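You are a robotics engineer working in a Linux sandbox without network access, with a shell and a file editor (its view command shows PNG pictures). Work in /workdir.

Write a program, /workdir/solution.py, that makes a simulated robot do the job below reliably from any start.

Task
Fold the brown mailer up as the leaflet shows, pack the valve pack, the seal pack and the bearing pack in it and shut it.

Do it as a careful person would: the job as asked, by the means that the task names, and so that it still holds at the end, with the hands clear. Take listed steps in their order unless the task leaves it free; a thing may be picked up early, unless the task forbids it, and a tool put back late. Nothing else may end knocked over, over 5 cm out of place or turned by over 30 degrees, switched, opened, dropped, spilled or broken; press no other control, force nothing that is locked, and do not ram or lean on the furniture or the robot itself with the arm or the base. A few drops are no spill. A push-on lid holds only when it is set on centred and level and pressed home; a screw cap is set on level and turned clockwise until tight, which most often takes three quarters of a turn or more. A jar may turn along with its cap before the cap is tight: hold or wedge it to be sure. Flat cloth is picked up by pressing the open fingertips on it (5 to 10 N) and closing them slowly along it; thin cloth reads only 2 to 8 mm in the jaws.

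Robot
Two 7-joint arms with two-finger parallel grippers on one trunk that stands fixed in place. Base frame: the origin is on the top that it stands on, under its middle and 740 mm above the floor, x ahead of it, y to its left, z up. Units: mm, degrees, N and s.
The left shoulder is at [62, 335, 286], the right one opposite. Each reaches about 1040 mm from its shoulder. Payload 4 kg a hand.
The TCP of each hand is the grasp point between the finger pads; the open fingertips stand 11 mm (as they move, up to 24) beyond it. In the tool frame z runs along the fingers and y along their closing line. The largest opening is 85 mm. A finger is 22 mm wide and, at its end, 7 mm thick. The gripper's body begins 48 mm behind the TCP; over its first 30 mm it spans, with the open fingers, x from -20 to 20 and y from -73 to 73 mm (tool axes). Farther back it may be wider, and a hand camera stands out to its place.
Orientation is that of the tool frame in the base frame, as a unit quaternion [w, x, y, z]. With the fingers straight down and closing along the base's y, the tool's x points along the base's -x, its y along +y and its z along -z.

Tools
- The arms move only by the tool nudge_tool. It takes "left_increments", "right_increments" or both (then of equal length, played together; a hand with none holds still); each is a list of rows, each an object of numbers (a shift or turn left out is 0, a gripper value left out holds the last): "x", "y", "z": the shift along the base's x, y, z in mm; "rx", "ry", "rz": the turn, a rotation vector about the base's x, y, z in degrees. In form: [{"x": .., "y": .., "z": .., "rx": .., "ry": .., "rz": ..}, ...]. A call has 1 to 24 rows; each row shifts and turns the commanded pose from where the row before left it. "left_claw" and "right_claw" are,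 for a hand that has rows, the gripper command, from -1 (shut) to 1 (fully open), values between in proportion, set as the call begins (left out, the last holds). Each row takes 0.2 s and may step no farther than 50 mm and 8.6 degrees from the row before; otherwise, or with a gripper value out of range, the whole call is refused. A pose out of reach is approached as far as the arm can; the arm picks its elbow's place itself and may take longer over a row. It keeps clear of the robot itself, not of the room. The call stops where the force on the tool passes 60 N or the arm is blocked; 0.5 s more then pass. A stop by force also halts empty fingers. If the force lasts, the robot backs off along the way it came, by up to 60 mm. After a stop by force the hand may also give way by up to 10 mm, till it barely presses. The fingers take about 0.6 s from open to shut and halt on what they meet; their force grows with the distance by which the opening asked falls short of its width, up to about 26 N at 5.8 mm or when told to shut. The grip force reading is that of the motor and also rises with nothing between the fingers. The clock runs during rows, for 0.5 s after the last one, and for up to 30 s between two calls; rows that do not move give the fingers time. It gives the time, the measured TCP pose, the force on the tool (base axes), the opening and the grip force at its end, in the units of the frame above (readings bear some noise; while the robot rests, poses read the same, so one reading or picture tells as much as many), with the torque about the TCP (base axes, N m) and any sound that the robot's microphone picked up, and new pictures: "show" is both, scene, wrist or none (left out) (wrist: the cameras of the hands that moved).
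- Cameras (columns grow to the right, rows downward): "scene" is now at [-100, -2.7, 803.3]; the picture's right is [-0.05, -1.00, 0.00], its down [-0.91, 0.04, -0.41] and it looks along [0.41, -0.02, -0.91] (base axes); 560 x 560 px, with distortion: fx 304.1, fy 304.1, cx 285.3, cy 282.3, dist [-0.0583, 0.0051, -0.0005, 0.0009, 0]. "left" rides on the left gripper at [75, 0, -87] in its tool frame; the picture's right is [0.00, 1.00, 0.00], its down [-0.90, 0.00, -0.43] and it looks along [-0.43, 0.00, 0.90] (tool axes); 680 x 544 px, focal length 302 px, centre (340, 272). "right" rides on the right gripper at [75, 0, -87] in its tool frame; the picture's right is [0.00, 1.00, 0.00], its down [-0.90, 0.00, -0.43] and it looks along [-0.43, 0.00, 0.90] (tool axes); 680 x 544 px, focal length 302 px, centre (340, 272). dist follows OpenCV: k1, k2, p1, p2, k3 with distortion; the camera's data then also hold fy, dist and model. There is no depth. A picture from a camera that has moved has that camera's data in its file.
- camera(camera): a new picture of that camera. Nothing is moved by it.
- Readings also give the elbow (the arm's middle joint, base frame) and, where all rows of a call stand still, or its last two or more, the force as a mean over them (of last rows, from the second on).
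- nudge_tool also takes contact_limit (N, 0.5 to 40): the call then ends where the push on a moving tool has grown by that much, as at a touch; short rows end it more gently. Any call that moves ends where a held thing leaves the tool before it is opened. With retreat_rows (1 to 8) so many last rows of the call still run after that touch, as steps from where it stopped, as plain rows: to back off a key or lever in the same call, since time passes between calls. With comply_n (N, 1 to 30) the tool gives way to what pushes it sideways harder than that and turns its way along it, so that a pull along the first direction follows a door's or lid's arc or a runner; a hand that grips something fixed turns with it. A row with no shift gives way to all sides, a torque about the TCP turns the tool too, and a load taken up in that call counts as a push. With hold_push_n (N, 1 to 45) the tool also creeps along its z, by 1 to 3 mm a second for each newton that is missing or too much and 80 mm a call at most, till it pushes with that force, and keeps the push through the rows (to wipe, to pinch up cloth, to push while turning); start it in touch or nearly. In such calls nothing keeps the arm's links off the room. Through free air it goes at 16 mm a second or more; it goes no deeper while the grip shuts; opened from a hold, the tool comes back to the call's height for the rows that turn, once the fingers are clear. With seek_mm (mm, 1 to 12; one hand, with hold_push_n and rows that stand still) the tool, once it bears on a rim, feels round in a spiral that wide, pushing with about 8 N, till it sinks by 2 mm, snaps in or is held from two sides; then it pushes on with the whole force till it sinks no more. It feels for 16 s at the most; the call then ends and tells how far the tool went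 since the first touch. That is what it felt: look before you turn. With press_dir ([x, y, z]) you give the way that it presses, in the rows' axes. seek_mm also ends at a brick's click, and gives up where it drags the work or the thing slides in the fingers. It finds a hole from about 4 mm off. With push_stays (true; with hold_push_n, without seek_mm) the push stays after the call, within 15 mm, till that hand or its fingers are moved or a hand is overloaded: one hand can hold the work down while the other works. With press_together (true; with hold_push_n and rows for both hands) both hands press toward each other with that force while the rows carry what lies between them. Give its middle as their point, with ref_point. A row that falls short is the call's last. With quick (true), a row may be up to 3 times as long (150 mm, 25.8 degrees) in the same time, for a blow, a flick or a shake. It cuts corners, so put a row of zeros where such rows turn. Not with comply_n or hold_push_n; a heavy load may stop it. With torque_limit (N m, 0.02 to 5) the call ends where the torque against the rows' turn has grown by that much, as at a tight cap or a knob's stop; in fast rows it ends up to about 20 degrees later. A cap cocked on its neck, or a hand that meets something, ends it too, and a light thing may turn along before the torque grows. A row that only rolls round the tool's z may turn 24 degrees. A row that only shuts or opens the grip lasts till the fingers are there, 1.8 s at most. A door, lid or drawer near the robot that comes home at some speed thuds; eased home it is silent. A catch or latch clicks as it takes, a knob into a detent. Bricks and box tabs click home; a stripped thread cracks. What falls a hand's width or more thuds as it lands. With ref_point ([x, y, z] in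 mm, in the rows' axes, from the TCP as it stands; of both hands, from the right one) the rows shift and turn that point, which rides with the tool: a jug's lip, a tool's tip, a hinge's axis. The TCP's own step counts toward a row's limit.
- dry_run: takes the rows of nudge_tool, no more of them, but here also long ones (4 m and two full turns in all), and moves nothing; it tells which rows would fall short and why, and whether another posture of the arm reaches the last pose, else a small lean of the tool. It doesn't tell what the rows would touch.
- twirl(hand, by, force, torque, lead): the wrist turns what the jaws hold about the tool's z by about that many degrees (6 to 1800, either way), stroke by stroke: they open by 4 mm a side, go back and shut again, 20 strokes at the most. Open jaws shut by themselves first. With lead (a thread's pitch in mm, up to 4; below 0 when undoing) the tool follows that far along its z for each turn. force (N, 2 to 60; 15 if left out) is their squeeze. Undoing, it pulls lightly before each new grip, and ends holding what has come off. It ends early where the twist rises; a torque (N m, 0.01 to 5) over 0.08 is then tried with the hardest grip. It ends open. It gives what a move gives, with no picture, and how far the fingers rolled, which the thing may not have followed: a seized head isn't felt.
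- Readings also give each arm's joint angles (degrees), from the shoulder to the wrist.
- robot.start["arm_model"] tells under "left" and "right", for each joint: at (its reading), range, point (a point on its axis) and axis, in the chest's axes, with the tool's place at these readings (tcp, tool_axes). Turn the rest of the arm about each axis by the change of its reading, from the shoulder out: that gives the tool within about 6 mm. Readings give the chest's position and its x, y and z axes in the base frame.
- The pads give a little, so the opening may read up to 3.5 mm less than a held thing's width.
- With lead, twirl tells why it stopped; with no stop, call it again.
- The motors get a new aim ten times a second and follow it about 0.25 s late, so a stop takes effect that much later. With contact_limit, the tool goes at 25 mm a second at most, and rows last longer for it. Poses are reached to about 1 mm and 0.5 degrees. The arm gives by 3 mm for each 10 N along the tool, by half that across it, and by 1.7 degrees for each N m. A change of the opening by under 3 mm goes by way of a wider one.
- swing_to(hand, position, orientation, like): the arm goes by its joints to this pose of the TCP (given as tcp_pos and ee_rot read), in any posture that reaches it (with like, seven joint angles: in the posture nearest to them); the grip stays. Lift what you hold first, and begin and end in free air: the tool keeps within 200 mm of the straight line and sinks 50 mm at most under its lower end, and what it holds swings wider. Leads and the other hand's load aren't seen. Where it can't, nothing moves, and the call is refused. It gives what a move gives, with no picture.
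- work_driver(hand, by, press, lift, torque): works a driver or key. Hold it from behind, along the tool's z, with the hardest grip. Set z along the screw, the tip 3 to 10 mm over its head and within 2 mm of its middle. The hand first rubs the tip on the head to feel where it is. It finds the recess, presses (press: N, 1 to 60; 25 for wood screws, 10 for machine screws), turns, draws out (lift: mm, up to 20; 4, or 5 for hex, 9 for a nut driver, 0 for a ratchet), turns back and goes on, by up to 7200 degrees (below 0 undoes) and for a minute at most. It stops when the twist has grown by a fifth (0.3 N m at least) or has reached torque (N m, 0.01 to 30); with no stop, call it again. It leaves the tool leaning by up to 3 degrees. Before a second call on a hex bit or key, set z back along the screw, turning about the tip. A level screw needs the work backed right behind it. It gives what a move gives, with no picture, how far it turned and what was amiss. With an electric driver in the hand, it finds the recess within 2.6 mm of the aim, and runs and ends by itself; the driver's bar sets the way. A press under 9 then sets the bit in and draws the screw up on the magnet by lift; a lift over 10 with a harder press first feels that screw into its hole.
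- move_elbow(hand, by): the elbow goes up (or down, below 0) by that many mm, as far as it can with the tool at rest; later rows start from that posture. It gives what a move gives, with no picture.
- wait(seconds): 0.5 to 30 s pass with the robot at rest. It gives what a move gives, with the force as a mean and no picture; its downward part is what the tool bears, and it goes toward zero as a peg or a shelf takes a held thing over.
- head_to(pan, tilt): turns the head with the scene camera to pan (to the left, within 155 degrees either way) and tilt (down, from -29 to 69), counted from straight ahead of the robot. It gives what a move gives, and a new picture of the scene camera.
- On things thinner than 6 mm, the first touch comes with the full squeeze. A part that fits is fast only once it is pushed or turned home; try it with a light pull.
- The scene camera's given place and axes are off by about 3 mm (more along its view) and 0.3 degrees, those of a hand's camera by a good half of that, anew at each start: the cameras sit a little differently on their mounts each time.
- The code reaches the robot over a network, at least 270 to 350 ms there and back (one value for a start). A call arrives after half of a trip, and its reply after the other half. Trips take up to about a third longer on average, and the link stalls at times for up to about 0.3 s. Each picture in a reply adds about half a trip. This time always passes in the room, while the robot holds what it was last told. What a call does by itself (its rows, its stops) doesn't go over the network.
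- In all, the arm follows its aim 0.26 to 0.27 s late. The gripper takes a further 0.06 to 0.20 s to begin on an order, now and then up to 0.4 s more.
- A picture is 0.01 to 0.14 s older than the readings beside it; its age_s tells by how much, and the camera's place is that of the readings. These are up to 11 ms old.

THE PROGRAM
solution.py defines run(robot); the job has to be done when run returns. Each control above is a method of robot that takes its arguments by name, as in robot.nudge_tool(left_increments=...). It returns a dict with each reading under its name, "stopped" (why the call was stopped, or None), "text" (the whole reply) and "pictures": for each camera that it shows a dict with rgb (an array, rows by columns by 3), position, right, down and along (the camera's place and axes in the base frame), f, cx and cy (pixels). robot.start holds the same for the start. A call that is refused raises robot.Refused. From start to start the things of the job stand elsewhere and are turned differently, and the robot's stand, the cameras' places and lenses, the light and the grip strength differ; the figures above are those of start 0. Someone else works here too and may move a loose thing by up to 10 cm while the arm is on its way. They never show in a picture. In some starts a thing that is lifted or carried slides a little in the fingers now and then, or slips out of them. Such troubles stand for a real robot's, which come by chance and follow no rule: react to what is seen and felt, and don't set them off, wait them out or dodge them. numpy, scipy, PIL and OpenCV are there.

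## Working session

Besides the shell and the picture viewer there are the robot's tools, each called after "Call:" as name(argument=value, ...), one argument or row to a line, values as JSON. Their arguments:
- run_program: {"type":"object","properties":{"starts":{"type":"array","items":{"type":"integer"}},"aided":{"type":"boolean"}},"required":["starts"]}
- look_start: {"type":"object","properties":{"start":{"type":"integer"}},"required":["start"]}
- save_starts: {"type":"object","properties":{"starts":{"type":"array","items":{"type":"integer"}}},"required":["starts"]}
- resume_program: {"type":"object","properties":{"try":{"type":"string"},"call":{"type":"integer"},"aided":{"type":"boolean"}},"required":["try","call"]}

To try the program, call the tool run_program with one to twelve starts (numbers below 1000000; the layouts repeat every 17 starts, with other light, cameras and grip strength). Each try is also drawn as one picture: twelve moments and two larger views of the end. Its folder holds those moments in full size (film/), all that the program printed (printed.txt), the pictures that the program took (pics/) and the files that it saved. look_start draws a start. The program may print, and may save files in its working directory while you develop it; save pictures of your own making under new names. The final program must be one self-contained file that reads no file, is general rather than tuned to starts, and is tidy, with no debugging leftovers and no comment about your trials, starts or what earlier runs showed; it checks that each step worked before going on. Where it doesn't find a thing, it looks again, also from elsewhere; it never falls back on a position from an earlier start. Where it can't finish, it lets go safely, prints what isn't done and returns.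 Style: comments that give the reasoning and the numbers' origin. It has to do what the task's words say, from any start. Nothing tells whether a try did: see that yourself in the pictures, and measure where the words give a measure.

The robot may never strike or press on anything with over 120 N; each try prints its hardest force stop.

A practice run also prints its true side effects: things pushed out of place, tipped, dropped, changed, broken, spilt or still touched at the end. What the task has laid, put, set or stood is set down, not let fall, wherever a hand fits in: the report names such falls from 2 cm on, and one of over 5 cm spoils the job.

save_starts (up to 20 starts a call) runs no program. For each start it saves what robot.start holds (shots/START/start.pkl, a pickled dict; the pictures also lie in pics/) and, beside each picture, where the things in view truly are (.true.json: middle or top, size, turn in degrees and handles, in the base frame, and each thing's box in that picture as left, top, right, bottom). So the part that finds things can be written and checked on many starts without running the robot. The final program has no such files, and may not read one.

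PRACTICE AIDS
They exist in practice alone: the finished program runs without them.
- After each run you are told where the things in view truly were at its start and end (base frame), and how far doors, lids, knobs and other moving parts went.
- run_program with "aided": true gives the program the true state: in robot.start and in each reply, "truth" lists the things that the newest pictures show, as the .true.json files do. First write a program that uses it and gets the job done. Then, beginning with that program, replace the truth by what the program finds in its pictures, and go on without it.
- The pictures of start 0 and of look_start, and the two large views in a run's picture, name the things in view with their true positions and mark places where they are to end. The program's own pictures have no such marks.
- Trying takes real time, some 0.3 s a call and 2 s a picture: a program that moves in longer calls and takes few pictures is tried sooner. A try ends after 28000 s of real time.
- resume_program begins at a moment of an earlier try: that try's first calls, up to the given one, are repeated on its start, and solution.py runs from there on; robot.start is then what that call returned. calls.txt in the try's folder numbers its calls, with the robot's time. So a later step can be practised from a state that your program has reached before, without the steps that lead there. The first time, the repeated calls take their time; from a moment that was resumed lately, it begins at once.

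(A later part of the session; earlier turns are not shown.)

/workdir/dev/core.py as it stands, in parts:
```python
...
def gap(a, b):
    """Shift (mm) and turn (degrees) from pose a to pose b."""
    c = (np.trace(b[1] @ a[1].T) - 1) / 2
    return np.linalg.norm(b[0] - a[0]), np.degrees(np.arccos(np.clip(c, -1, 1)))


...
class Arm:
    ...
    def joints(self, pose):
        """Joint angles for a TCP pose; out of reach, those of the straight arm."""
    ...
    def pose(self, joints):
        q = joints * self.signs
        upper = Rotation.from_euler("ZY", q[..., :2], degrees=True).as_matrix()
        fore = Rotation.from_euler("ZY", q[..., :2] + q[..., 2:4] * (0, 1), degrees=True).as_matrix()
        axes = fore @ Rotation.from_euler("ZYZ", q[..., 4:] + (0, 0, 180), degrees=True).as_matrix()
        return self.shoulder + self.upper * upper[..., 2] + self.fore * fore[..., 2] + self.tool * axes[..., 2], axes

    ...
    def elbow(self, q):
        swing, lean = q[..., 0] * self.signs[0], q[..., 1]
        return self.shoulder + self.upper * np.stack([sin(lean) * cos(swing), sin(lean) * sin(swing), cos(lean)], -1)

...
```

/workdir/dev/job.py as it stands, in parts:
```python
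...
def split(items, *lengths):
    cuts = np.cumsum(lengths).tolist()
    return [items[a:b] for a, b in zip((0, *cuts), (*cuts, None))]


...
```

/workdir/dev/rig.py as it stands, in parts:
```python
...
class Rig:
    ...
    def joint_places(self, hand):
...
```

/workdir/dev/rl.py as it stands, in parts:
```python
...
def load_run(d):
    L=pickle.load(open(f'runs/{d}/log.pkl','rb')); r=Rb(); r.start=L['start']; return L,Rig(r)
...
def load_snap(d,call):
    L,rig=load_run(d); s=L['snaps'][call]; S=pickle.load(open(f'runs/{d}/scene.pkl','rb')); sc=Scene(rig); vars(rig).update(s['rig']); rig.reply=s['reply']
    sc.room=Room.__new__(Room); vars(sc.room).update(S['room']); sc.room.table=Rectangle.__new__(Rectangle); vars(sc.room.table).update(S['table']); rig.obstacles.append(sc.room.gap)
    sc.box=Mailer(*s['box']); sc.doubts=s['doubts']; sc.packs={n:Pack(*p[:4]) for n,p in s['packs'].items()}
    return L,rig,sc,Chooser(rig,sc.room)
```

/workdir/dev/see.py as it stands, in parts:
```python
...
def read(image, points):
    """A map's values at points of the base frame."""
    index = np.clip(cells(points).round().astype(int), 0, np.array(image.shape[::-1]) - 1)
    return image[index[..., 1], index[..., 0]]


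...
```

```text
truly, parts that move: brown mailer left outer wall turns from 90 (shut) to 0 (open) degrees: 0 at the start, -1.7 to 96.3 on the way, 89.6 at the end; brown mailer left wall top turns from 90 (shut) to 0 (open) degrees: 0 at the start, -1.3 to 86.2 on the way, 85 at the end; brown mailer left front ear turns from 90 (shut) to 0 (open) degrees: -0 at the start, -5.6 to 143.6 on the way, 89.6 at the end; brown mailer left inner wall turns from 90 (shut) to 0 (open) degrees: 0 at the start, 0 to 134.7 on the way, 94.4 at the end; brown mailer left back ear turns from 90 (shut) to 0 (open) degrees: 0 at the start, -0.8 to 152.6 on the way, 90 at the end; brown mailer front wall turns from 90 (shut) to 0 (open) degrees: 0 at the start, -39.2 to 137.5 on the way, 90.7 at the end; brown mailer right front ear turns from 90 (shut) to 0 (open) degrees: -0 at the start, -5.6 to 142.9 on the way, 89.6 at the end; brown mailer back wall turns from 90 (shut) to 0 (open) degrees: -0 at the start, -0 to 137.5 on the way, 87.8 at the end
carry_seal_berths carry_bearing_berths fold_wing_1 fold_wing_-1 bend_tuck_folding push_lid shut stand_back [490 930s] cpu 109

start 101: the program ran to its end; ended at 885 s after 464 calls; force stops 0; side effects: none; picture: runs/058_start101/film.png
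truly, at the start (base frame, mm): brown mailer middle [249.0, -282.0, 2.0], turned 110.0 degrees; valve pack middle [200.0, -694.0, 10.0], turned 46.0 degrees; brown mailer inside top [245.0, -284.0, 3.0], turned 110.0 degrees; seal pack middle [29.0, -637.0, 9.0], turned 75.0 degrees; bearing pack middle [257.0, 51.0, 9.0], turned 77.0 degrees; brown mailer left inner wall middle [322.0, -478.0, 2.0], turned to 0.0 degrees (shut 90.0, open 0.0); brown mailer right front ear middle [293.0, -122.0, 2.0], turned to -0.0 degrees (shut 90.0, open 0.0); brown mailer left front ear middle [386.0, -375.0, 2.0], turned to -0.0 degrees (shut 90.0, open 0.0); brown mailer left wall top middle [310.0, -446.0, 2.0], turned to 0.0 degrees (shut 90.0, open 0.0); brown mailer left outer wall middle [298.0, -414.0, 2.0], turned to 0.0 degrees (shut 90.0, open 0.0); brown mailer right inner wall middle [176.0, -86.0, 2.0], turned to 0.0 degrees (shut 90.0, open 0.0); brown mailer right wall top middle [188.0, -118.0, 2.0], turned to 0.0 degrees (shut 90.0, open 0.0); brown mailer right outer wall middle [200.0, -151.0, 2.0], turned to 0.0 degrees (shut 90.0, open 0.0); brown mailer front wall middle [341.0, -248.0, 2.0], turned to 0.0 degrees (shut 90.0, open 0.0); brown mailer left back ear middle [205.0, -442.0, 2.0], turned to 0.0 degrees (shut 90.0, open 0.0); brown mailer right back ear middle [111.0, -189.0, 2.0], turned to 0.0 degrees (shut 90.0, open 0.0)
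truly, at the end (base frame, mm): brown mailer middle [336.0, -5.0, 2.0], turned 91.0 degrees; brown mailer left wall top middle [338.0, -110.0, 65.0], turned to 85.1 degrees (shut 90.0, open 0.0); brown mailer right wall top middle [333.0, 100.0, 64.0], turned to 91.7 degrees (shut 90.0, open 0.0); brown mailer left front ear middle [374.0, -109.0, 31.0], turned to 89.6 degrees (shut 90.0, open 0.0); brown mailer right front ear middle [369.0, 101.0, 31.0], turned to 89.6 degrees (shut 90.0, open 0.0); brown mailer left outer wall middle [338.0, -114.0, 33.0], turned to 89.6 degrees (shut 90.0, open 0.0); brown mailer left inner wall middle [338.0, -107.0, 34.0], turned to 94.2 degrees (shut 90.0, open 0.0); brown mailer left lid wing middle [332.0, -100.0, 39.0], turned to 95.9 degrees (shut 90.0, open 0.0); brown mailer right outer wall middle [333.0, 103.0, 33.0], turned to 89.6 degrees (shut 90.0, open 0.0); brown mailer right inner wall middle [333.0, 96.0, 33.0], turned to 87.6 degrees (shut 90.0, open 0.0); brown mailer right lid wing middle [327.0, 90.0, 39.0], turned to 94.7 degrees (shut 90.0, open 0.0); brown mailer right back ear middle [294.0, 99.0, 34.0], turned to 89.5 degrees (shut 90.0, open 0.0); brown mailer lid middle [329.0, -5.0, 62.0], turned to 96.7 degrees (shut 90.0, open 0.0); brown mailer front wall middle [402.0, -4.0, 33.0], turned to 90.8 degrees (shut 90.0, open 0.0); brown mailer tuck flap middle [396.0, -4.0, 32.0], turned to 82.3 degrees (shut 90.0, open 0.0); brown mailer back wall middle [267.0, -7.0, 33.0], turned to 85.3 degrees (shut 90.0, open 0.0)
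truly, parts that move: brown mailer left inner wall turns from 90 (shut) to 0 (open) degrees: 0 at the start, 0 to 138.8 on the way, 94.2 at the end; brown mailer right front ear turns from 90 (shut) to 0 (open) degrees: -0 at the start, -5.1 to 135.5 on the way, 89.6 at the end; brown mailer left front ear turns from 90 (shut) to 0 (open) degrees: -0 at the start, -5.1 to 144.1 on the way, 89.6 at the end; brown mailer left wall top turns from 90 (shut) to 0 (open) degrees: 0 at the start, -1.5 to 86.6 on the way, 85.1 at the end; brown mailer left outer wall turns from 90 (shut) to 0 (open) degrees: 0 at the start, -1.8 to 95.1 on the way, 89.6 at the end; brown mailer right inner wall turns from 90 (shut) to 0 (open) degrees: 0 at the start, 0 to 135.2 on the way, 87.6 at the end; brown mailer right wall top turns from 90 (shut) to 0 (open) degrees: 0 at the start, -1.4 to 94.2 on the way, 91.7 at the end; brown mailer right outer wall turns from 90 (shut) to 0 (open) degrees: 0 at the start, -1.8 to 94.3 on the way, 89.6 at the end
carry_bearing_berths fold_wing_1 fold_wing_-1 bend_tuck_folding push_lid shut shut stand_back [464 885s] cpu 90
```

```bash
cd /workdir; mkdir -p snap58; cp dev/{core,rig,see,scene,plans,place,job,dbg}.py snap58/; for s in 90 98; do grep places runs/058_start$s/log.txt | head -1; done; awk '/^prise i\+/{p=1} p' runs/058_start90/log.txt | cut -c1-220 | head -64; echo ======; awk '/^prise i-/{p=1} p' runs/058_start98/log.txt | cut -c1-220 | head -36; grep -c '!!' runs/058*/log.txt | tr '\n' ' '; grep -h '!!' runs/058_start{85,86,87,88,91,92,95,96,100,101}/log.txt | cut -c1-150
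```

```text
places [253. 398. 200.] [305 240  66] [432. 414.  96.] cpu 24
places [244. 449. 213.] [345 240  66] [404. 482. 111.] cpu 28
prise i+ [195 382s]
    [196 385s] l[70. -8. 14.] F[-0.4  0.4  0.7] w0.2
    [197 388s] l[258.   0.  15.] F[-0.1 -0.2 -0.7] w0.2 r[-45.  -9.  14.] F[-0.2 -0.3  0.4] w0.0
    elbow [198 390s] right 125 -> 50 1.9s tool 0.4 
  way[198 390s] 28 left lean(-0,-0,+u)@[257.   0.  13.] hold lean(-0,-0,+u)@[-45. -10.   4.]
  look[201 391s] (302,241,65) shift 1 edges 193 stray 0.020 n2 cpu 0.5 
    [202 394s] r[-46. -11.   4.] F[ 1.1  0.2 -0.5] w0.0
    [203 395s] r[-45. -11.   2.] F[-15.   -0.6  35.6] w0.0
    [204 397s] r[-45. -11.   3.] F[ 1.8 -0.1 33.6] w0.0
  look[207 399s] (302,241,65) shift 0 edges 192 stray 0.019 n2 cpu 0.4 
    [208 402s] r[-45. -11.   2.] F[-7.3 -0.1 35. ] w0.0
    [209 403s] l[257.  -0.  -0.] F[ 0.5 -0.1  1.3] w0.2
    [210 405s] l[251.  -1.   0.] F[13.   1.6  2. ] w0.2
    [211 406s] l[251.  -1.   0.] F[17.9  3.   0. ] w0.2
    [212 410s] l[166.  -1.  55.] F[ 1.7 -0.5  0.7] w0.2
    [213 411s] l[187.  -2.  85.] F[0.6 0.5 0.9] w0.2
  look[216 412s] (303,240,65) shift 1 edges 232 stray 0.019 n2 cpu 0.7 i+=49
bend outer_lifting 1 [216 412s]
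    [217 416s] r[-50. -10.   5.] F[ 0.6  0.2 -0.2] w0.0
    elbow [217 416s] right 72 -> 72 0.0s tool 0.0 
    [218 419s] l[212. -12.  71.] F[-0.5 -0.4  0.1] w51.5 r[-43.   2.  95.] F[-0.1 -0.2  0.1] w0.0 right hand out of reach, approached as far as the arm can: row 12 (row 12: the arm would m
    elbow [220 421s] right 300 -> 297 2.3s tool 0.1 
    elbow [222 423s] right 297 -> 297 2.3s tool 0.0 
    elbow [224 426s] right 297 -> 297 2.3s tool 0.0 
    [225 427s] l[213. -12.  70.] F[-0.2  0.5 -0.4] w51.5 r[-43.   2.  95.] F[ 0.1  0.8 -0.2] w0.0 right hand out of reach, approached as far as the arm can: row 1 (row 1: joint 7 at its en
    elbow [227 429s] right 297 -> 297 2.3s tool 0.1 
    elbow [229 431s] right 297 -> 297 2.3s tool 0.0 
    elbow [231 434s] right 297 -> 297 2.3s tool 0.0 
    [232 435s] l[215. -14.  70.] F[-0.3  0.3  0.1] w51.7 r[-43.   2.  95.] F[-0.4 -0.3  0.6] w0.0 right hand out of reach, approached as far as the arm can: row 1 (row 1: joint 7 at its en
    elbow [234 437s] right 297 -> 297 2.3s tool 0.0 
    elbow [235 438s] left 29 -> 29 1.1s tool 0.0 
    elbow [237 440s] right 297 -> 297 2.3s tool 0.0 
    elbow [239 443s] right 297 -> 297 2.3s tool 0.0 
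    [240 444s] l[216. -17.  67.] F[-0.1 -0.4  0.1] w51.6 r[-43.   2.  95.] F[-0.2 -0.3 -0.3] w0.0 right hand out of reach, approached as far as the arm can: row 1 (row 1: joint 7 at its en
    elbow [242 446s] right 297 -> 297 2.3s tool 0.0 
    elbow [243 447s] left 27 -> 17 1.3s tool 0.1 
    elbow [245 450s] right 297 -> 297 2.3s tool 0.0 
    elbow [247 452s] right 297 -> 297 2.3s tool 0.0 
    [248 453s] l[216. -22.  66.] F[ 1.1 -0.7 -1. ] w52.2 r[-43.   2.  95.] F[ 0.2 -0.5  0.3] w0.0 right hand out of reach, approached as far as the arm can: row 1 (row 1: joint 7 at its en
    elbow [250 455s] right 297 -> 297 2.3s tool 0.1 
    elbow [252 457s] right 297 -> 297 2.2s tool 0.0 
    elbow [254 460s] right 297 -> 297 2.3s tool 0.0 
    [255 461s] l[217. -26.  64.] F[-0.4  0.1  0. ] w51.8 r[-43.   2.  95.] F[ 0.2 -0.4 -0.3] w0.0 right hand out of reach, approached as far as the arm can: row 1 (row 1: joint 7 at its en
    elbow [257 463s] right 297 -> 297 2.3s tool 0.4 
    elbow [259 465s] right 297 -> 297 2.3s tool 0.0 
    elbow [261 468s] right 297 -> 297 2.3s tool 0.0 
    [262 469s] l[217. -19.  65.] F[-0.2  0.8 -0.2] w52.0 r[-44.   2.  95.] F[-0.4  0.1 -0.5] w0.0 right hand out of reach, approached as far as the arm can: row 1 (row 1: joint 7 at its en
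    elbow [264 471s] right 297 -> 297 2.3s tool 0.0 
    elbow [265 472s] left 26 -> 26 1.1s tool 0.0 
    elbow [267 474s] right 297 -> 297 2.3s tool 0.0 
    elbow [269 477s] right 297 -> 297 2.2s tool 0.0 
    [270 478s] l[217. -12.  65.] F[-0.4  0.9  0. ] w51.8 r[-43.   2.  95.] F[-0.2  0.2 -0.7] w0.0 right hand out of reach, approached as far as the arm can: row 1 (row 1: joint 7 at its en
    elbow [272 480s] right 297 -> 297 2.2s tool 0.2 
    elbow [273 481s] left 35 -> 35 1.2s tool 0.0 
    elbow [275 484s] right 297 -> 297 2.2s tool 0.1 
    elbow [277 486s] right 297 -> 297 2.3s tool 0.1 
    [278 487s] l[219.  -7.  68.] F[-1.3  0.3 -0.3] w52.1 r[-44.   2.  95.] F[-0.3  0.4  0.5] w0.0 right hand out of reach, approached as far as the arm can: row 1 (row 1: joint 7 at its en
    elbow [280 489s] right 297 -> 297 2.2s tool 0.0 
    elbow [281 490s] left 36 -> 36 1.2s tool 0.0 
    elbow [283 493s] right 297 -> 297 2.2s tool 0.0 
  approach failed: the arms find no way to work together 7 104 [(23, 'left'), (21, 'left'), (20, 'left')]
  !! Slip the arms find no way to work together [283 493s]
  look[286 494s] (302,240,65) shift 1 edges 278 stray 0.029 n2 cpu 0.5 i+=49
bend outer_lifting 1 [286 494s]
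======
prise i- [252 489s]
    [253 493s] r[-55.  21.   3.] F[ 2.5 -1.1  6. ] w0.0
    [254 494s] r[-58.  22.  14.] F[-0.6  0.4  0. ] w0.0
    [255 498s] r[-256.    0.   12.] F[ 0.8 -0.1 -0.6] w0.0 l[ 44. -12.  16.] F[-0.4 -0.9 -0.7] w0.0
  way[255 498s] 24 right lean(-0,-0,+u)@[-257.    0.   13.] hold lean(-0,-12,-v)@[ 45. -10.   6.]
  look[258 500s] (360,260,69) shift 3 edges 353 stray 0.016 n2 cpu 0.6 o+=47~3 i+=53~4
    [259 503s] l[ 45. -10.   7.] F[-1.1 -1.   0. ] w0.0
    [260 504s] l[ 45. -11.   5.] F[-1.5  6.2 32.9] w0.0
    [261 506s] l[ 45. -11.   5.] F[ 0.6  1.1 33.9] w0.0
  look[264 508s] (360,259,69) shift 0 edges 382 stray 0.017 n2 cpu 0.9 o+=48~3 i+=53~4
    [265 512s] l[ 46. -11.   4.] F[ 5.5  0.2 35.8] w0.0
    [266 513s] r[-256.   -0.   -0.] F[ 0.9 -0.3  0.8] w0.0
    [267 515s] r[-253.   -0.    0.] F[-15.3   0.3   7.8] w0.0
    [268 516s] r[-253.   -0.    0.] F[-18.9   1.4  10.7] w0.0
    [269 520s] r[-169.   -0.   56.] F[-2.2 -0.2  2.1] w0.0
    [270 521s] r[-189.   -1.   86.] F[-0.3 -0.4  0.6] w0.0
  look[273 522s] (360,259,69) shift 1 edges 330 stray 0.016 n2 cpu 1.0 o+=47~3 i+=54~4 i-=46
bend outer_lifting -1 [273 522s]
  approach failed: the arms find no way to work together 7 85 []
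  !! Slip the arms find no way to work together [273 522s]
  look[276 526s] (360,258,69) shift 0 edges 336 stray 0.016 n2 cpu 1.0 o+=47~3 i+=53~4 i-=47
bend outer_lifting -1 [276 526s]
  approach failed: the arms find no way to work together 7 85 []
  !! Slip the arms find no way to work together [276 526s]
  look[279 530s] (360,258,69) shift 0 edges 334 stray 0.017 n2 cpu 0.8 o+=46~3 i+=54~4
bend outer_lifting -1 [279 530s]
  approach failed: the arms find no way to work together 7 85 []
  !! Slip the arms find no way to work together [279 530s]
  look[282 534s] (360,258,69) shift 0 edges 336 stray 0.017 n2 cpu 0.6 o+=46~3 i+=54~4
bend outer_lifting -1 [282 534s]
  approach failed: the arms find no way to work together 7 85 []
  !! Slip the arms find no way to work together [282 534s]
  look[285 538s] (360,258,69) shift 0 edges 326 stray 0.018 n2 cpu 0.8 o+=46~4 i+=54~5
bend outer_lifting -1 [285 538s]
  approach failed: the arms find no way to work together 7 85 []
  !! Slip the arms find no way to work together [285 538s]
runs/058_start100/log.txt:0 runs/058_start101/log.txt:1 runs/058_start85/log.txt:0 runs/058_start86/log.txt:1 runs/058_start87/log.txt:0 runs/058_start88/log.txt:1 runs/058_start90/log.txt:5 runs/058_start91/log.txt:0 runs/058_start92/log.txt:1 runs/058_start95/log.txt:1 runs/058_start96/log.txt:3 runs/058_start98/log.txt:6   !! Slip the valve pack is not in the hand [299 565s]
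  !! Slip stopped in row 20 (right hand): the arm was blocked (upper arm on something outside); the commanded pose is now the measured one [267 527s]
  !! Slip the bearing pack is not in the hand [56 140s]
  !! Slip the seal pack is not in the hand [37 106s]
  !! Slip the arms find no way to work together [305 558s]
  !! Slip the arms find no way to work together [308 562s]
  !! Slip the other hand has lost its hold [331 595s]
  !! Slip stopped in row 6 (right hand): the force on the tool changed by as much as was asked; the commanded pose now lies on the row's line, as far 
```

```bash
cd /workdir; cat > dev/q41.py <<'E'
# posture of one arm over calls: RUN hand from to
exec(open('/workdir/dev/rl.py').read())
d,h,a,b=sys.argv[1],sys.argv[2],int(sys.argv[3]),int(sys.argv[4])
L,rig=load_run(d); L,rig,sc,ch=load_snap(d,min(k for k in L['snaps'] if k!='taken')); arm=rig.arms[h]
for c,n,k,x in L['replies']:
    if a<=c<=b and h+'_elbow' in x and n!='head_to':
        rig.reply=x; q=arm.joints(rig.pose(h))
        print(c,n[:6],len(k.get(h+'_increments',[])) or k.get('by',''),'tcp',np.round(x[h+'_tcp_pos']),'elb',np.round(x[h+'_elbow']),arm.elbow(q).round(),np.round(x[h+'_joint angles']),q.round(),sc.room.gap(rig.joint_places(h)).round()[3],[l[:150] for l in x['text'].split('\n') if 'reach' in l or 'elbow went' in l or 'blocked' in l][:1] if not os.environ.get('Q') else '')
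E
python3 dev/q41.py 058_start90 right 196 226;  python3 dev/q41.py 058_start88 right 255 272; grep -n "places\|\[26[0-9] " runs/058_start88/log.txt | cut -c1-200; sed -n '/^class Arm/,/^def /p' dev/core.py
```

```text
196 nudge_  tcp [283.  92.  63.] elb [ 191. -114.  622.] [ 211. -129.  623.] [  59.   37.   10.  111.  137.  -30. -131.] [ 53.  37.  -0. 111. -33.  27.  40.] 331.0 []
197 nudge_ 9 tcp [291. 196.  38.] elb [ 84.  22. 512.] [193. -28. 547.] [  87.   57.   40.   79.  141.  -58. -154.] [66. 52. -0. 78.  0. 50. -1.] 493.0 []
198 move_e 60.42081840650013 tcp [292. 196.  38.] elb [147.  -9. 540.] [193. -28. 547.] [  76.   52.   19.   78.  161.  -52. -168.] [66. 52. -0. 78.  0. 50. -1.] 441.0 ['right hand out of reach, approached as far as the arm can: row 1']
202 nudge_ 1 tcp [293. 195.  28.] elb [145.  -0. 535.] [195. -25. 542.] [  76.   53.   20.   78.  160.  -51. -166.] [66. 52. -0. 78.  0. 49. -1.] 445.0 []
203 nudge_ 5 tcp [293. 195.  26.] elb [143.   1. 534.] [196. -24. 541.] [  77.   54.   20.   78.  159.  -51. -166.] [66. 53. -0. 78. -0. 49. -1.] 446.0 []
204 nudge_ 5 tcp [293. 195.  26.] elb [142.  -5. 541.] [195. -27. 545.] [  77.   53.   20.   80.  158.  -49. -165.] [66. 52. -0. 80. -0. 47. -1.] 446.0 []
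208 nudge_ 5 tcp [293. 195.  26.] elb [143.  -2. 535.] [196. -25. 542.] [  77.   54.   20.   79.  158.  -51. -165.] [66. 52. -0. 79. -0. 48. -1.] 448.0 []
209 nudge_  tcp [293. 195.  26.] elb [143.  -2. 535.] [196. -25. 542.] [  77.   54.   20.   79.  158.  -51. -165.] [66. 52. -0. 79. -0. 48. -1.] 448.0 []
210 nudge_  tcp [293. 195.  26.] elb [143.  -2. 535.] [196. -25. 542.] [  77.   54.   20.   79.  158.  -51. -165.] [66. 52. -0. 79. -0. 48. -1.] 448.0 []
211 nudge_  tcp [293. 195.  26.] elb [143.  -2. 535.] [196. -25. 542.] [  77.   54.   20.   79.  158.  -51. -165.] [66. 52. -0. 79. -0. 48. -1.] 448.0 []
212 nudge_  tcp [293. 195.  26.] elb [143.  -2. 535.] [196. -25. 542.] [  77.   54.   20.   79.  158.  -51. -165.] [66. 52. -0. 79. -0. 48. -1.] 448.0 []
213 nudge_  tcp [293. 195.  26.] elb [143.  -2. 535.] [196. -25. 542.] [  77.   54.   21.   79.  158.  -51. -165.] [66. 52. -0. 79. -0. 48. -1.] 448.0 []
217 nudge_ 1 tcp [290. 191.  28.] elb [130.   2. 531.] [194. -27. 545.] [  79.   54.   24.   80.  155.  -52. -163.] [66. 52. -0. 79. -0. 49. -1.] 458.0 []
218 nudge_ 21 tcp [282. 200. 119.] elb [-26.  62. 412.] [168. -70. 598.] [ 104.   72.   92.   83.  104.  -90. -176.] [ 68.  42.  -0.  81.   1.  52. -43.] 443.0 ["right hand out of reach, approached as far as the arm can: row 12 (row 12: the arm would meet the robot's body; short by 1.0 mm and 3.0 degrees)"]
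219 move_e 211.84863385531037 tcp [282. 200. 119.] elb [-25.  61. 414.] [168. -70. 598.] [ 104.   72.   91.   82.  104.  -90. -176.] [ 68.  42.  -0.  81.   1.  52. -43.] 443.0 ['right hand out of reach, approached as far as the arm can: row 1']
220 move_e 209.38797492909396 tcp [282. 200. 119.] elb [-25.  61. 414.] [168. -70. 598.] [ 104.   72.   91.   82.  104.  -90. -176.] [ 68.  42.  -0.  81.   1.  52. -43.] 443.0 ['right hand out of reach, approached as far as the arm can: row 1']
221 move_e 209.38797492909396 tcp [282. 200. 119.] elb [-25.  61. 414.] [168. -70. 598.] [ 104.   72.   91.   82.  104.  -90. -176.] [ 68.  42.  -0.  81.   1.  52. -43.] 443.0 ['right hand out of reach, approached as far as the arm can: row 1']
222 move_e 209.38797492909396 tcp [282. 200. 119.] elb [-25.  61. 414.] [168. -70. 598.] [ 104.   72.   91.   82.  104.  -90. -176.] [ 68.  42.  -0.  81.   1.  52. -43.] 443.0 ['right hand out of reach, approached as far as the arm can: row 1']
223 move_e 209.38797492909396 tcp [282. 200. 119.] elb [-25.  61. 414.] [168. -70. 598.] [ 104.   72.   91.   82.  104.  -90. -176.] [ 68.  42.  -0.  81.   1.  52. -43.] 443.0 ['right hand out of reach, approached as far as the arm can: row 1']
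224 move_e 209.38797492909396 tcp [282. 200. 119.] elb [-25.  61. 414.] [168. -70. 598.] [ 104.   72.   91.   82.  104.  -90. -176.] [ 68.  42.  -0.  81.   1.  52. -43.] 443.0 ['right hand out of reach, approached as far as the arm can: row 1']
225 nudge_ 8 tcp [282. 200. 119.] elb [-25.  61. 414.] [168. -70. 598.] [ 104.   72.   91.   83.  104.  -90. -176.] [ 68.  42.  -0.  81.   1.  52. -43.] 443.0 ['right hand out of reach, approached as far as the arm can: row 1 (row 1: joint 7 at its end (1 is at the shoulder); short by 11.0 mm and 6.0 degrees)']
226 move_e 209.40971420350138 tcp [282. 200. 119.] elb [-25.  61. 414.] [168. -70. 598.] [ 104.   72.   91.   82.  104.  -90. -176.] [ 68.  42.  -0.  81.   1.  52. -43.] 443.0 ['right hand out of reach, approached as far as the arm can: row 1']
258 nudge_  tcp [ 341. -256.   39.] elb [ 299. -255.  625.] [ 302. -280.  627.] [ 18.  36.   9. 121. -13.  39. -90.] [ 12.  36.  -0. 121.  -5.  38. -98.] 226.0 []
259 nudge_ 2 tcp [ 340. -254.   24.] elb [ 308. -259.  616.] [ 312. -278.  618.] [ 17.  38.   8. 122. -14.  36. -88.] [ 12.  38.  -0. 122.  -6.  35. -97.] 226.0 []
260 nudge_ 5 tcp [ 340. -248.   24.] elb [ 307. -250.  617.] [ 312. -271.  617.] [ 20.  38.   9. 122. -14.  36. -90.] [  13.   38.   -0.  121.   -5.   36. -100.] 236.0 []
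261 nudge_ 14 tcp [ 341. -164.   79.] elb [ 256. -217.  642.] [ 265. -237.  641.] [  31.   32.    9.  115.  -15.   48. -102.] [  24.   32.   -0.  115.   -9.   47. -108.] 265.0 []
262 nudge_ 1 tcp [ 341. -185.  110.] elb [ 233. -239.  658.] [ 242. -258.  658.] [  29.   28.   10.  115.  -13.   52. -101.] [  22.   28.   -0.  115.   -7.   51. -107.] 244.0 []
266 nudge_ 20 tcp [ 375. -221.   82.] elb [ 354. -434.  567.] [ 359. -344.  581.] [-18.  49. -24. 101. -10.  64.   7.] [ -3.  45.  -0. 102. -25.  69.  23.] 50.0 ['stopped in row 20 (right hand): the arm was blocked (upper arm on something outside); the commanded pose is now the measured one']
267 move_e 38.90439834222616 tcp [ 374. -221.   81.] elb [ 357. -368.  581.] [ 359. -345.  581.] [ -6.  46.  -4. 102. -23.  68.  20.] [ -3.  45.  -0. 102. -26.  69.  23.] 118.0 ['right hand out of reach, approached as far as the arm can: row 1']
271 nudge_ 1 tcp [ 377. -225.   78.] elb [ 364. -386.  570.] [ 366. -357.  573.] [ -9.  47.  -7. 102. -23.  68.  27.] [ -5.  47.  -0. 102. -27.  70.  31.] 99.0 []
10:places [222. 332. 111.] [345   0  90] [390.  -0.  90.] cpu 13
11:carry valve pack spare_places [20 55s]
28:carry seal pack spare_places [38 108s]
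210:    [260 512s] r[-251.    8.    1.] F[-19.6  -0.8   4.8] w0.1
211:    [261 516s] r[-166.    7.   56.] F[-1.4 -0.6  1.7] w0.1
212:    [262 517s] r[-187.    7.   87.] F[-0.3 -0.5  0.5] w0.1
213:  look[265 518s] (344,2,89) shift 0 edges 534 stray 0.029 n2 cpu 0.7 i-=53
214:bend outer_lifting -1 [265 518s]
215:    [266 526s] r[-214.  -23.   66.] F[-0.3  0.3 -0.2] w51.6 stopped in row 20 (right hand): the arm was blocked (upper arm on something outside); the commanded pose is no
216:    elbow [267 527s] right 92 -> 23 1.8s tool 1.3 
218:  !! Slip stopped in row 20 (right hand): the arm was blocked (upper arm on something outside); the commanded pose is now the measured one [267 527s]
class Arm:
    """One arm as a shoulder, elbow and wrist with the elbow kept up; good to a few degrees.

    Its methods take one pose or arrays of them."""

    def __init__(self, start, hand):
        model = start["arm_model"][hand]
        chest, origin = np.array(start["chest axes"]).T, np.array(start["chest position"])
        point = np.array(model["point"]) @ chest.T + origin
        self.shoulder = np.array([*point[0, :2], point[1, 2]])
        self.upper = np.linalg.norm(point[3] - point[1])
        self.fore = np.linalg.norm(point[5] - point[3])
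        self.tool = np.linalg.norm(np.array(model["tcp"]) - model["point"][5])
        self.limits = np.array(model["range"], float)
        # The two arms are mirror images, so their roll joints count opposite ways.
        sense = np.sign(model["axis"][0][2])
        self.signs = np.array([sense, 1, -sense, 1, -sense, 1, -sense])

    def joints(self, pose):
        """Joint angles for a TCP pose; out of reach, those of the straight arm."""
        place, axes = pose
        way = place - self.tool * axes[..., 2] - self.shoulder
        far = np.linalg.norm(way, axis=-1)
        bend = np.arccos(np.clip((far ** 2 - self.upper ** 2 - self.fore ** 2) / (2 * self.upper * self.fore), -1, 1))
        swing = np.arctan2(way[..., 1], way[..., 0])
        lean = np.arccos(way[..., 2] / far) - np.arctan2(self.fore * np.sin(bend), self.upper + self.fore * np.cos(bend))
        x, y, z = np.moveaxis(axes, -2, 0)
        s, c, sf, cf = (f(a)[..., None] for a in (swing, lean + bend) for f in (np.sin, np.cos))
        under, across, along = cf * (c * x + s * y) - sf * z, c * y - s * x, sf * (c * x + s * y) + cf * z
        return self.signs * np.degrees(np.stack(
            [swing, lean, 0 * lean, bend, np.arctan2(across[..., 2], under[..., 2]),
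             np.arccos(np.clip(along[..., 2], -1, 1)), np.arctan2(-along[..., 1], along[..., 0])], -1))

    def pose(self, joints):
        q = joints * self.signs
        upper = Rotation.from_euler("ZY", q[..., :2], degrees=True).as_matrix()
        fore = Rotation.from_euler("ZY", q[..., :2] + q[..., 2:4] * (0, 1), degrees=True).as_matrix()
        axes = fore @ Rotation.from_euler("ZYZ", q[..., 4:] + (0, 0, 180), degrees=True).as_matrix()
        return self.shoulder + self.upper * upper[..., 2] + self.fore * fore[..., 2] + self.tool * axes[..., 2], axes

    def slack(self, q):
        """Way left to the nearest joint limit or to a straight elbow or wrist, roughly in mm at the hand."""
        limits = np.minimum(q - self.limits[:, 0], self.limits[:, 1] - q) * (3, 3, 3, 5, 3, 3, 1.5)
        slack = np.minimum(limits.min(-1), np.minimum(1.5 * (q[..., 3] - 30), 5 * (q[..., 5] - 13)))
        # Along a path, a roll joint that jumps by half a turn has run through its end stop.
        if q.ndim > 1:
            slack[..., 1:][np.abs(np.diff(q, axis=-2)).max(-1) > 150] = -100
        return slack

    def elbow(self, q):
        swing, lean = q[..., 0] * self.signs[0], q[..., 1]
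        return self.shoulder + self.upper * np.stack([sin(lean) * cos(swing), sin(lean) * sin(swing), cos(lean)], -1)

    def balls(self, pose, q, opening):
        """The whole arm as balls (x, y, z, radius), from its foot to the fingers."""
        place, axes = pose
        chain = [self.shoulder * (1, 1, 0.1) + 0 * place, self.shoulder + 0 * place, self.elbow(q),
                 place - self.tool * axes[..., 2], place - 150 * axes[..., 2]]
        links = [a + (b - a) * k / n for a, b, n in zip(chain, chain[1:], (5, 8, 7, 5)) for k in range(n)]
        y, z = opening / 2, reach(opening)
        hand = np.array([(0, 0, -150, 42), (0, 0, -120, 42), (0, 0, -75, 32), (-44, 0, -102, 26),
                         (82, 0, -98, 28), (60, 24, -155, 30), (60, -24, -155, 30)]
                        + [(0, s * a, b, r) for s in (1, -1) for a, b, r in
                           [(48 + y / 4, -68, 24), (y + 16, z - 52, 21), (y + 6, z - 26, 14), (y + 4, z - 8, 13)]])
        middles = np.concatenate([np.stack(links, -2), hand[:, :3] @ np.swapaxes(axes, -1, -2) + place[..., None, :]], -2)
        # The links are 46 mm round; the shoulder's and elbow's housings stand out farther.
        radii = np.array([65 if k in (5, 13) else 46 for k in range(len(links))] + list(hand[:, 3]))
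        return np.concatenate([middles, radii[:, None] + 0 * middles[..., :1]], -1)


def ball_gap(arms, other):
```

```bash
cd /workdir; ls; wc -l dev/{core,rig,see,scene,plans,place,job,dbg}.py; ls tries 2>/dev/null | tail -5
```

```text
__pycache__
data
dev
mock
pics
rep
runs
shots
snap52
snap55
snap58
solution.py
start0
   393 dev/core.py
   383 dev/rig.py
   485 dev/see.py
   164 dev/scene.py
   528 dev/plans.py
   241 dev/place.py
   588 dev/job.py
   150 dev/dbg.py
  2932 total
```

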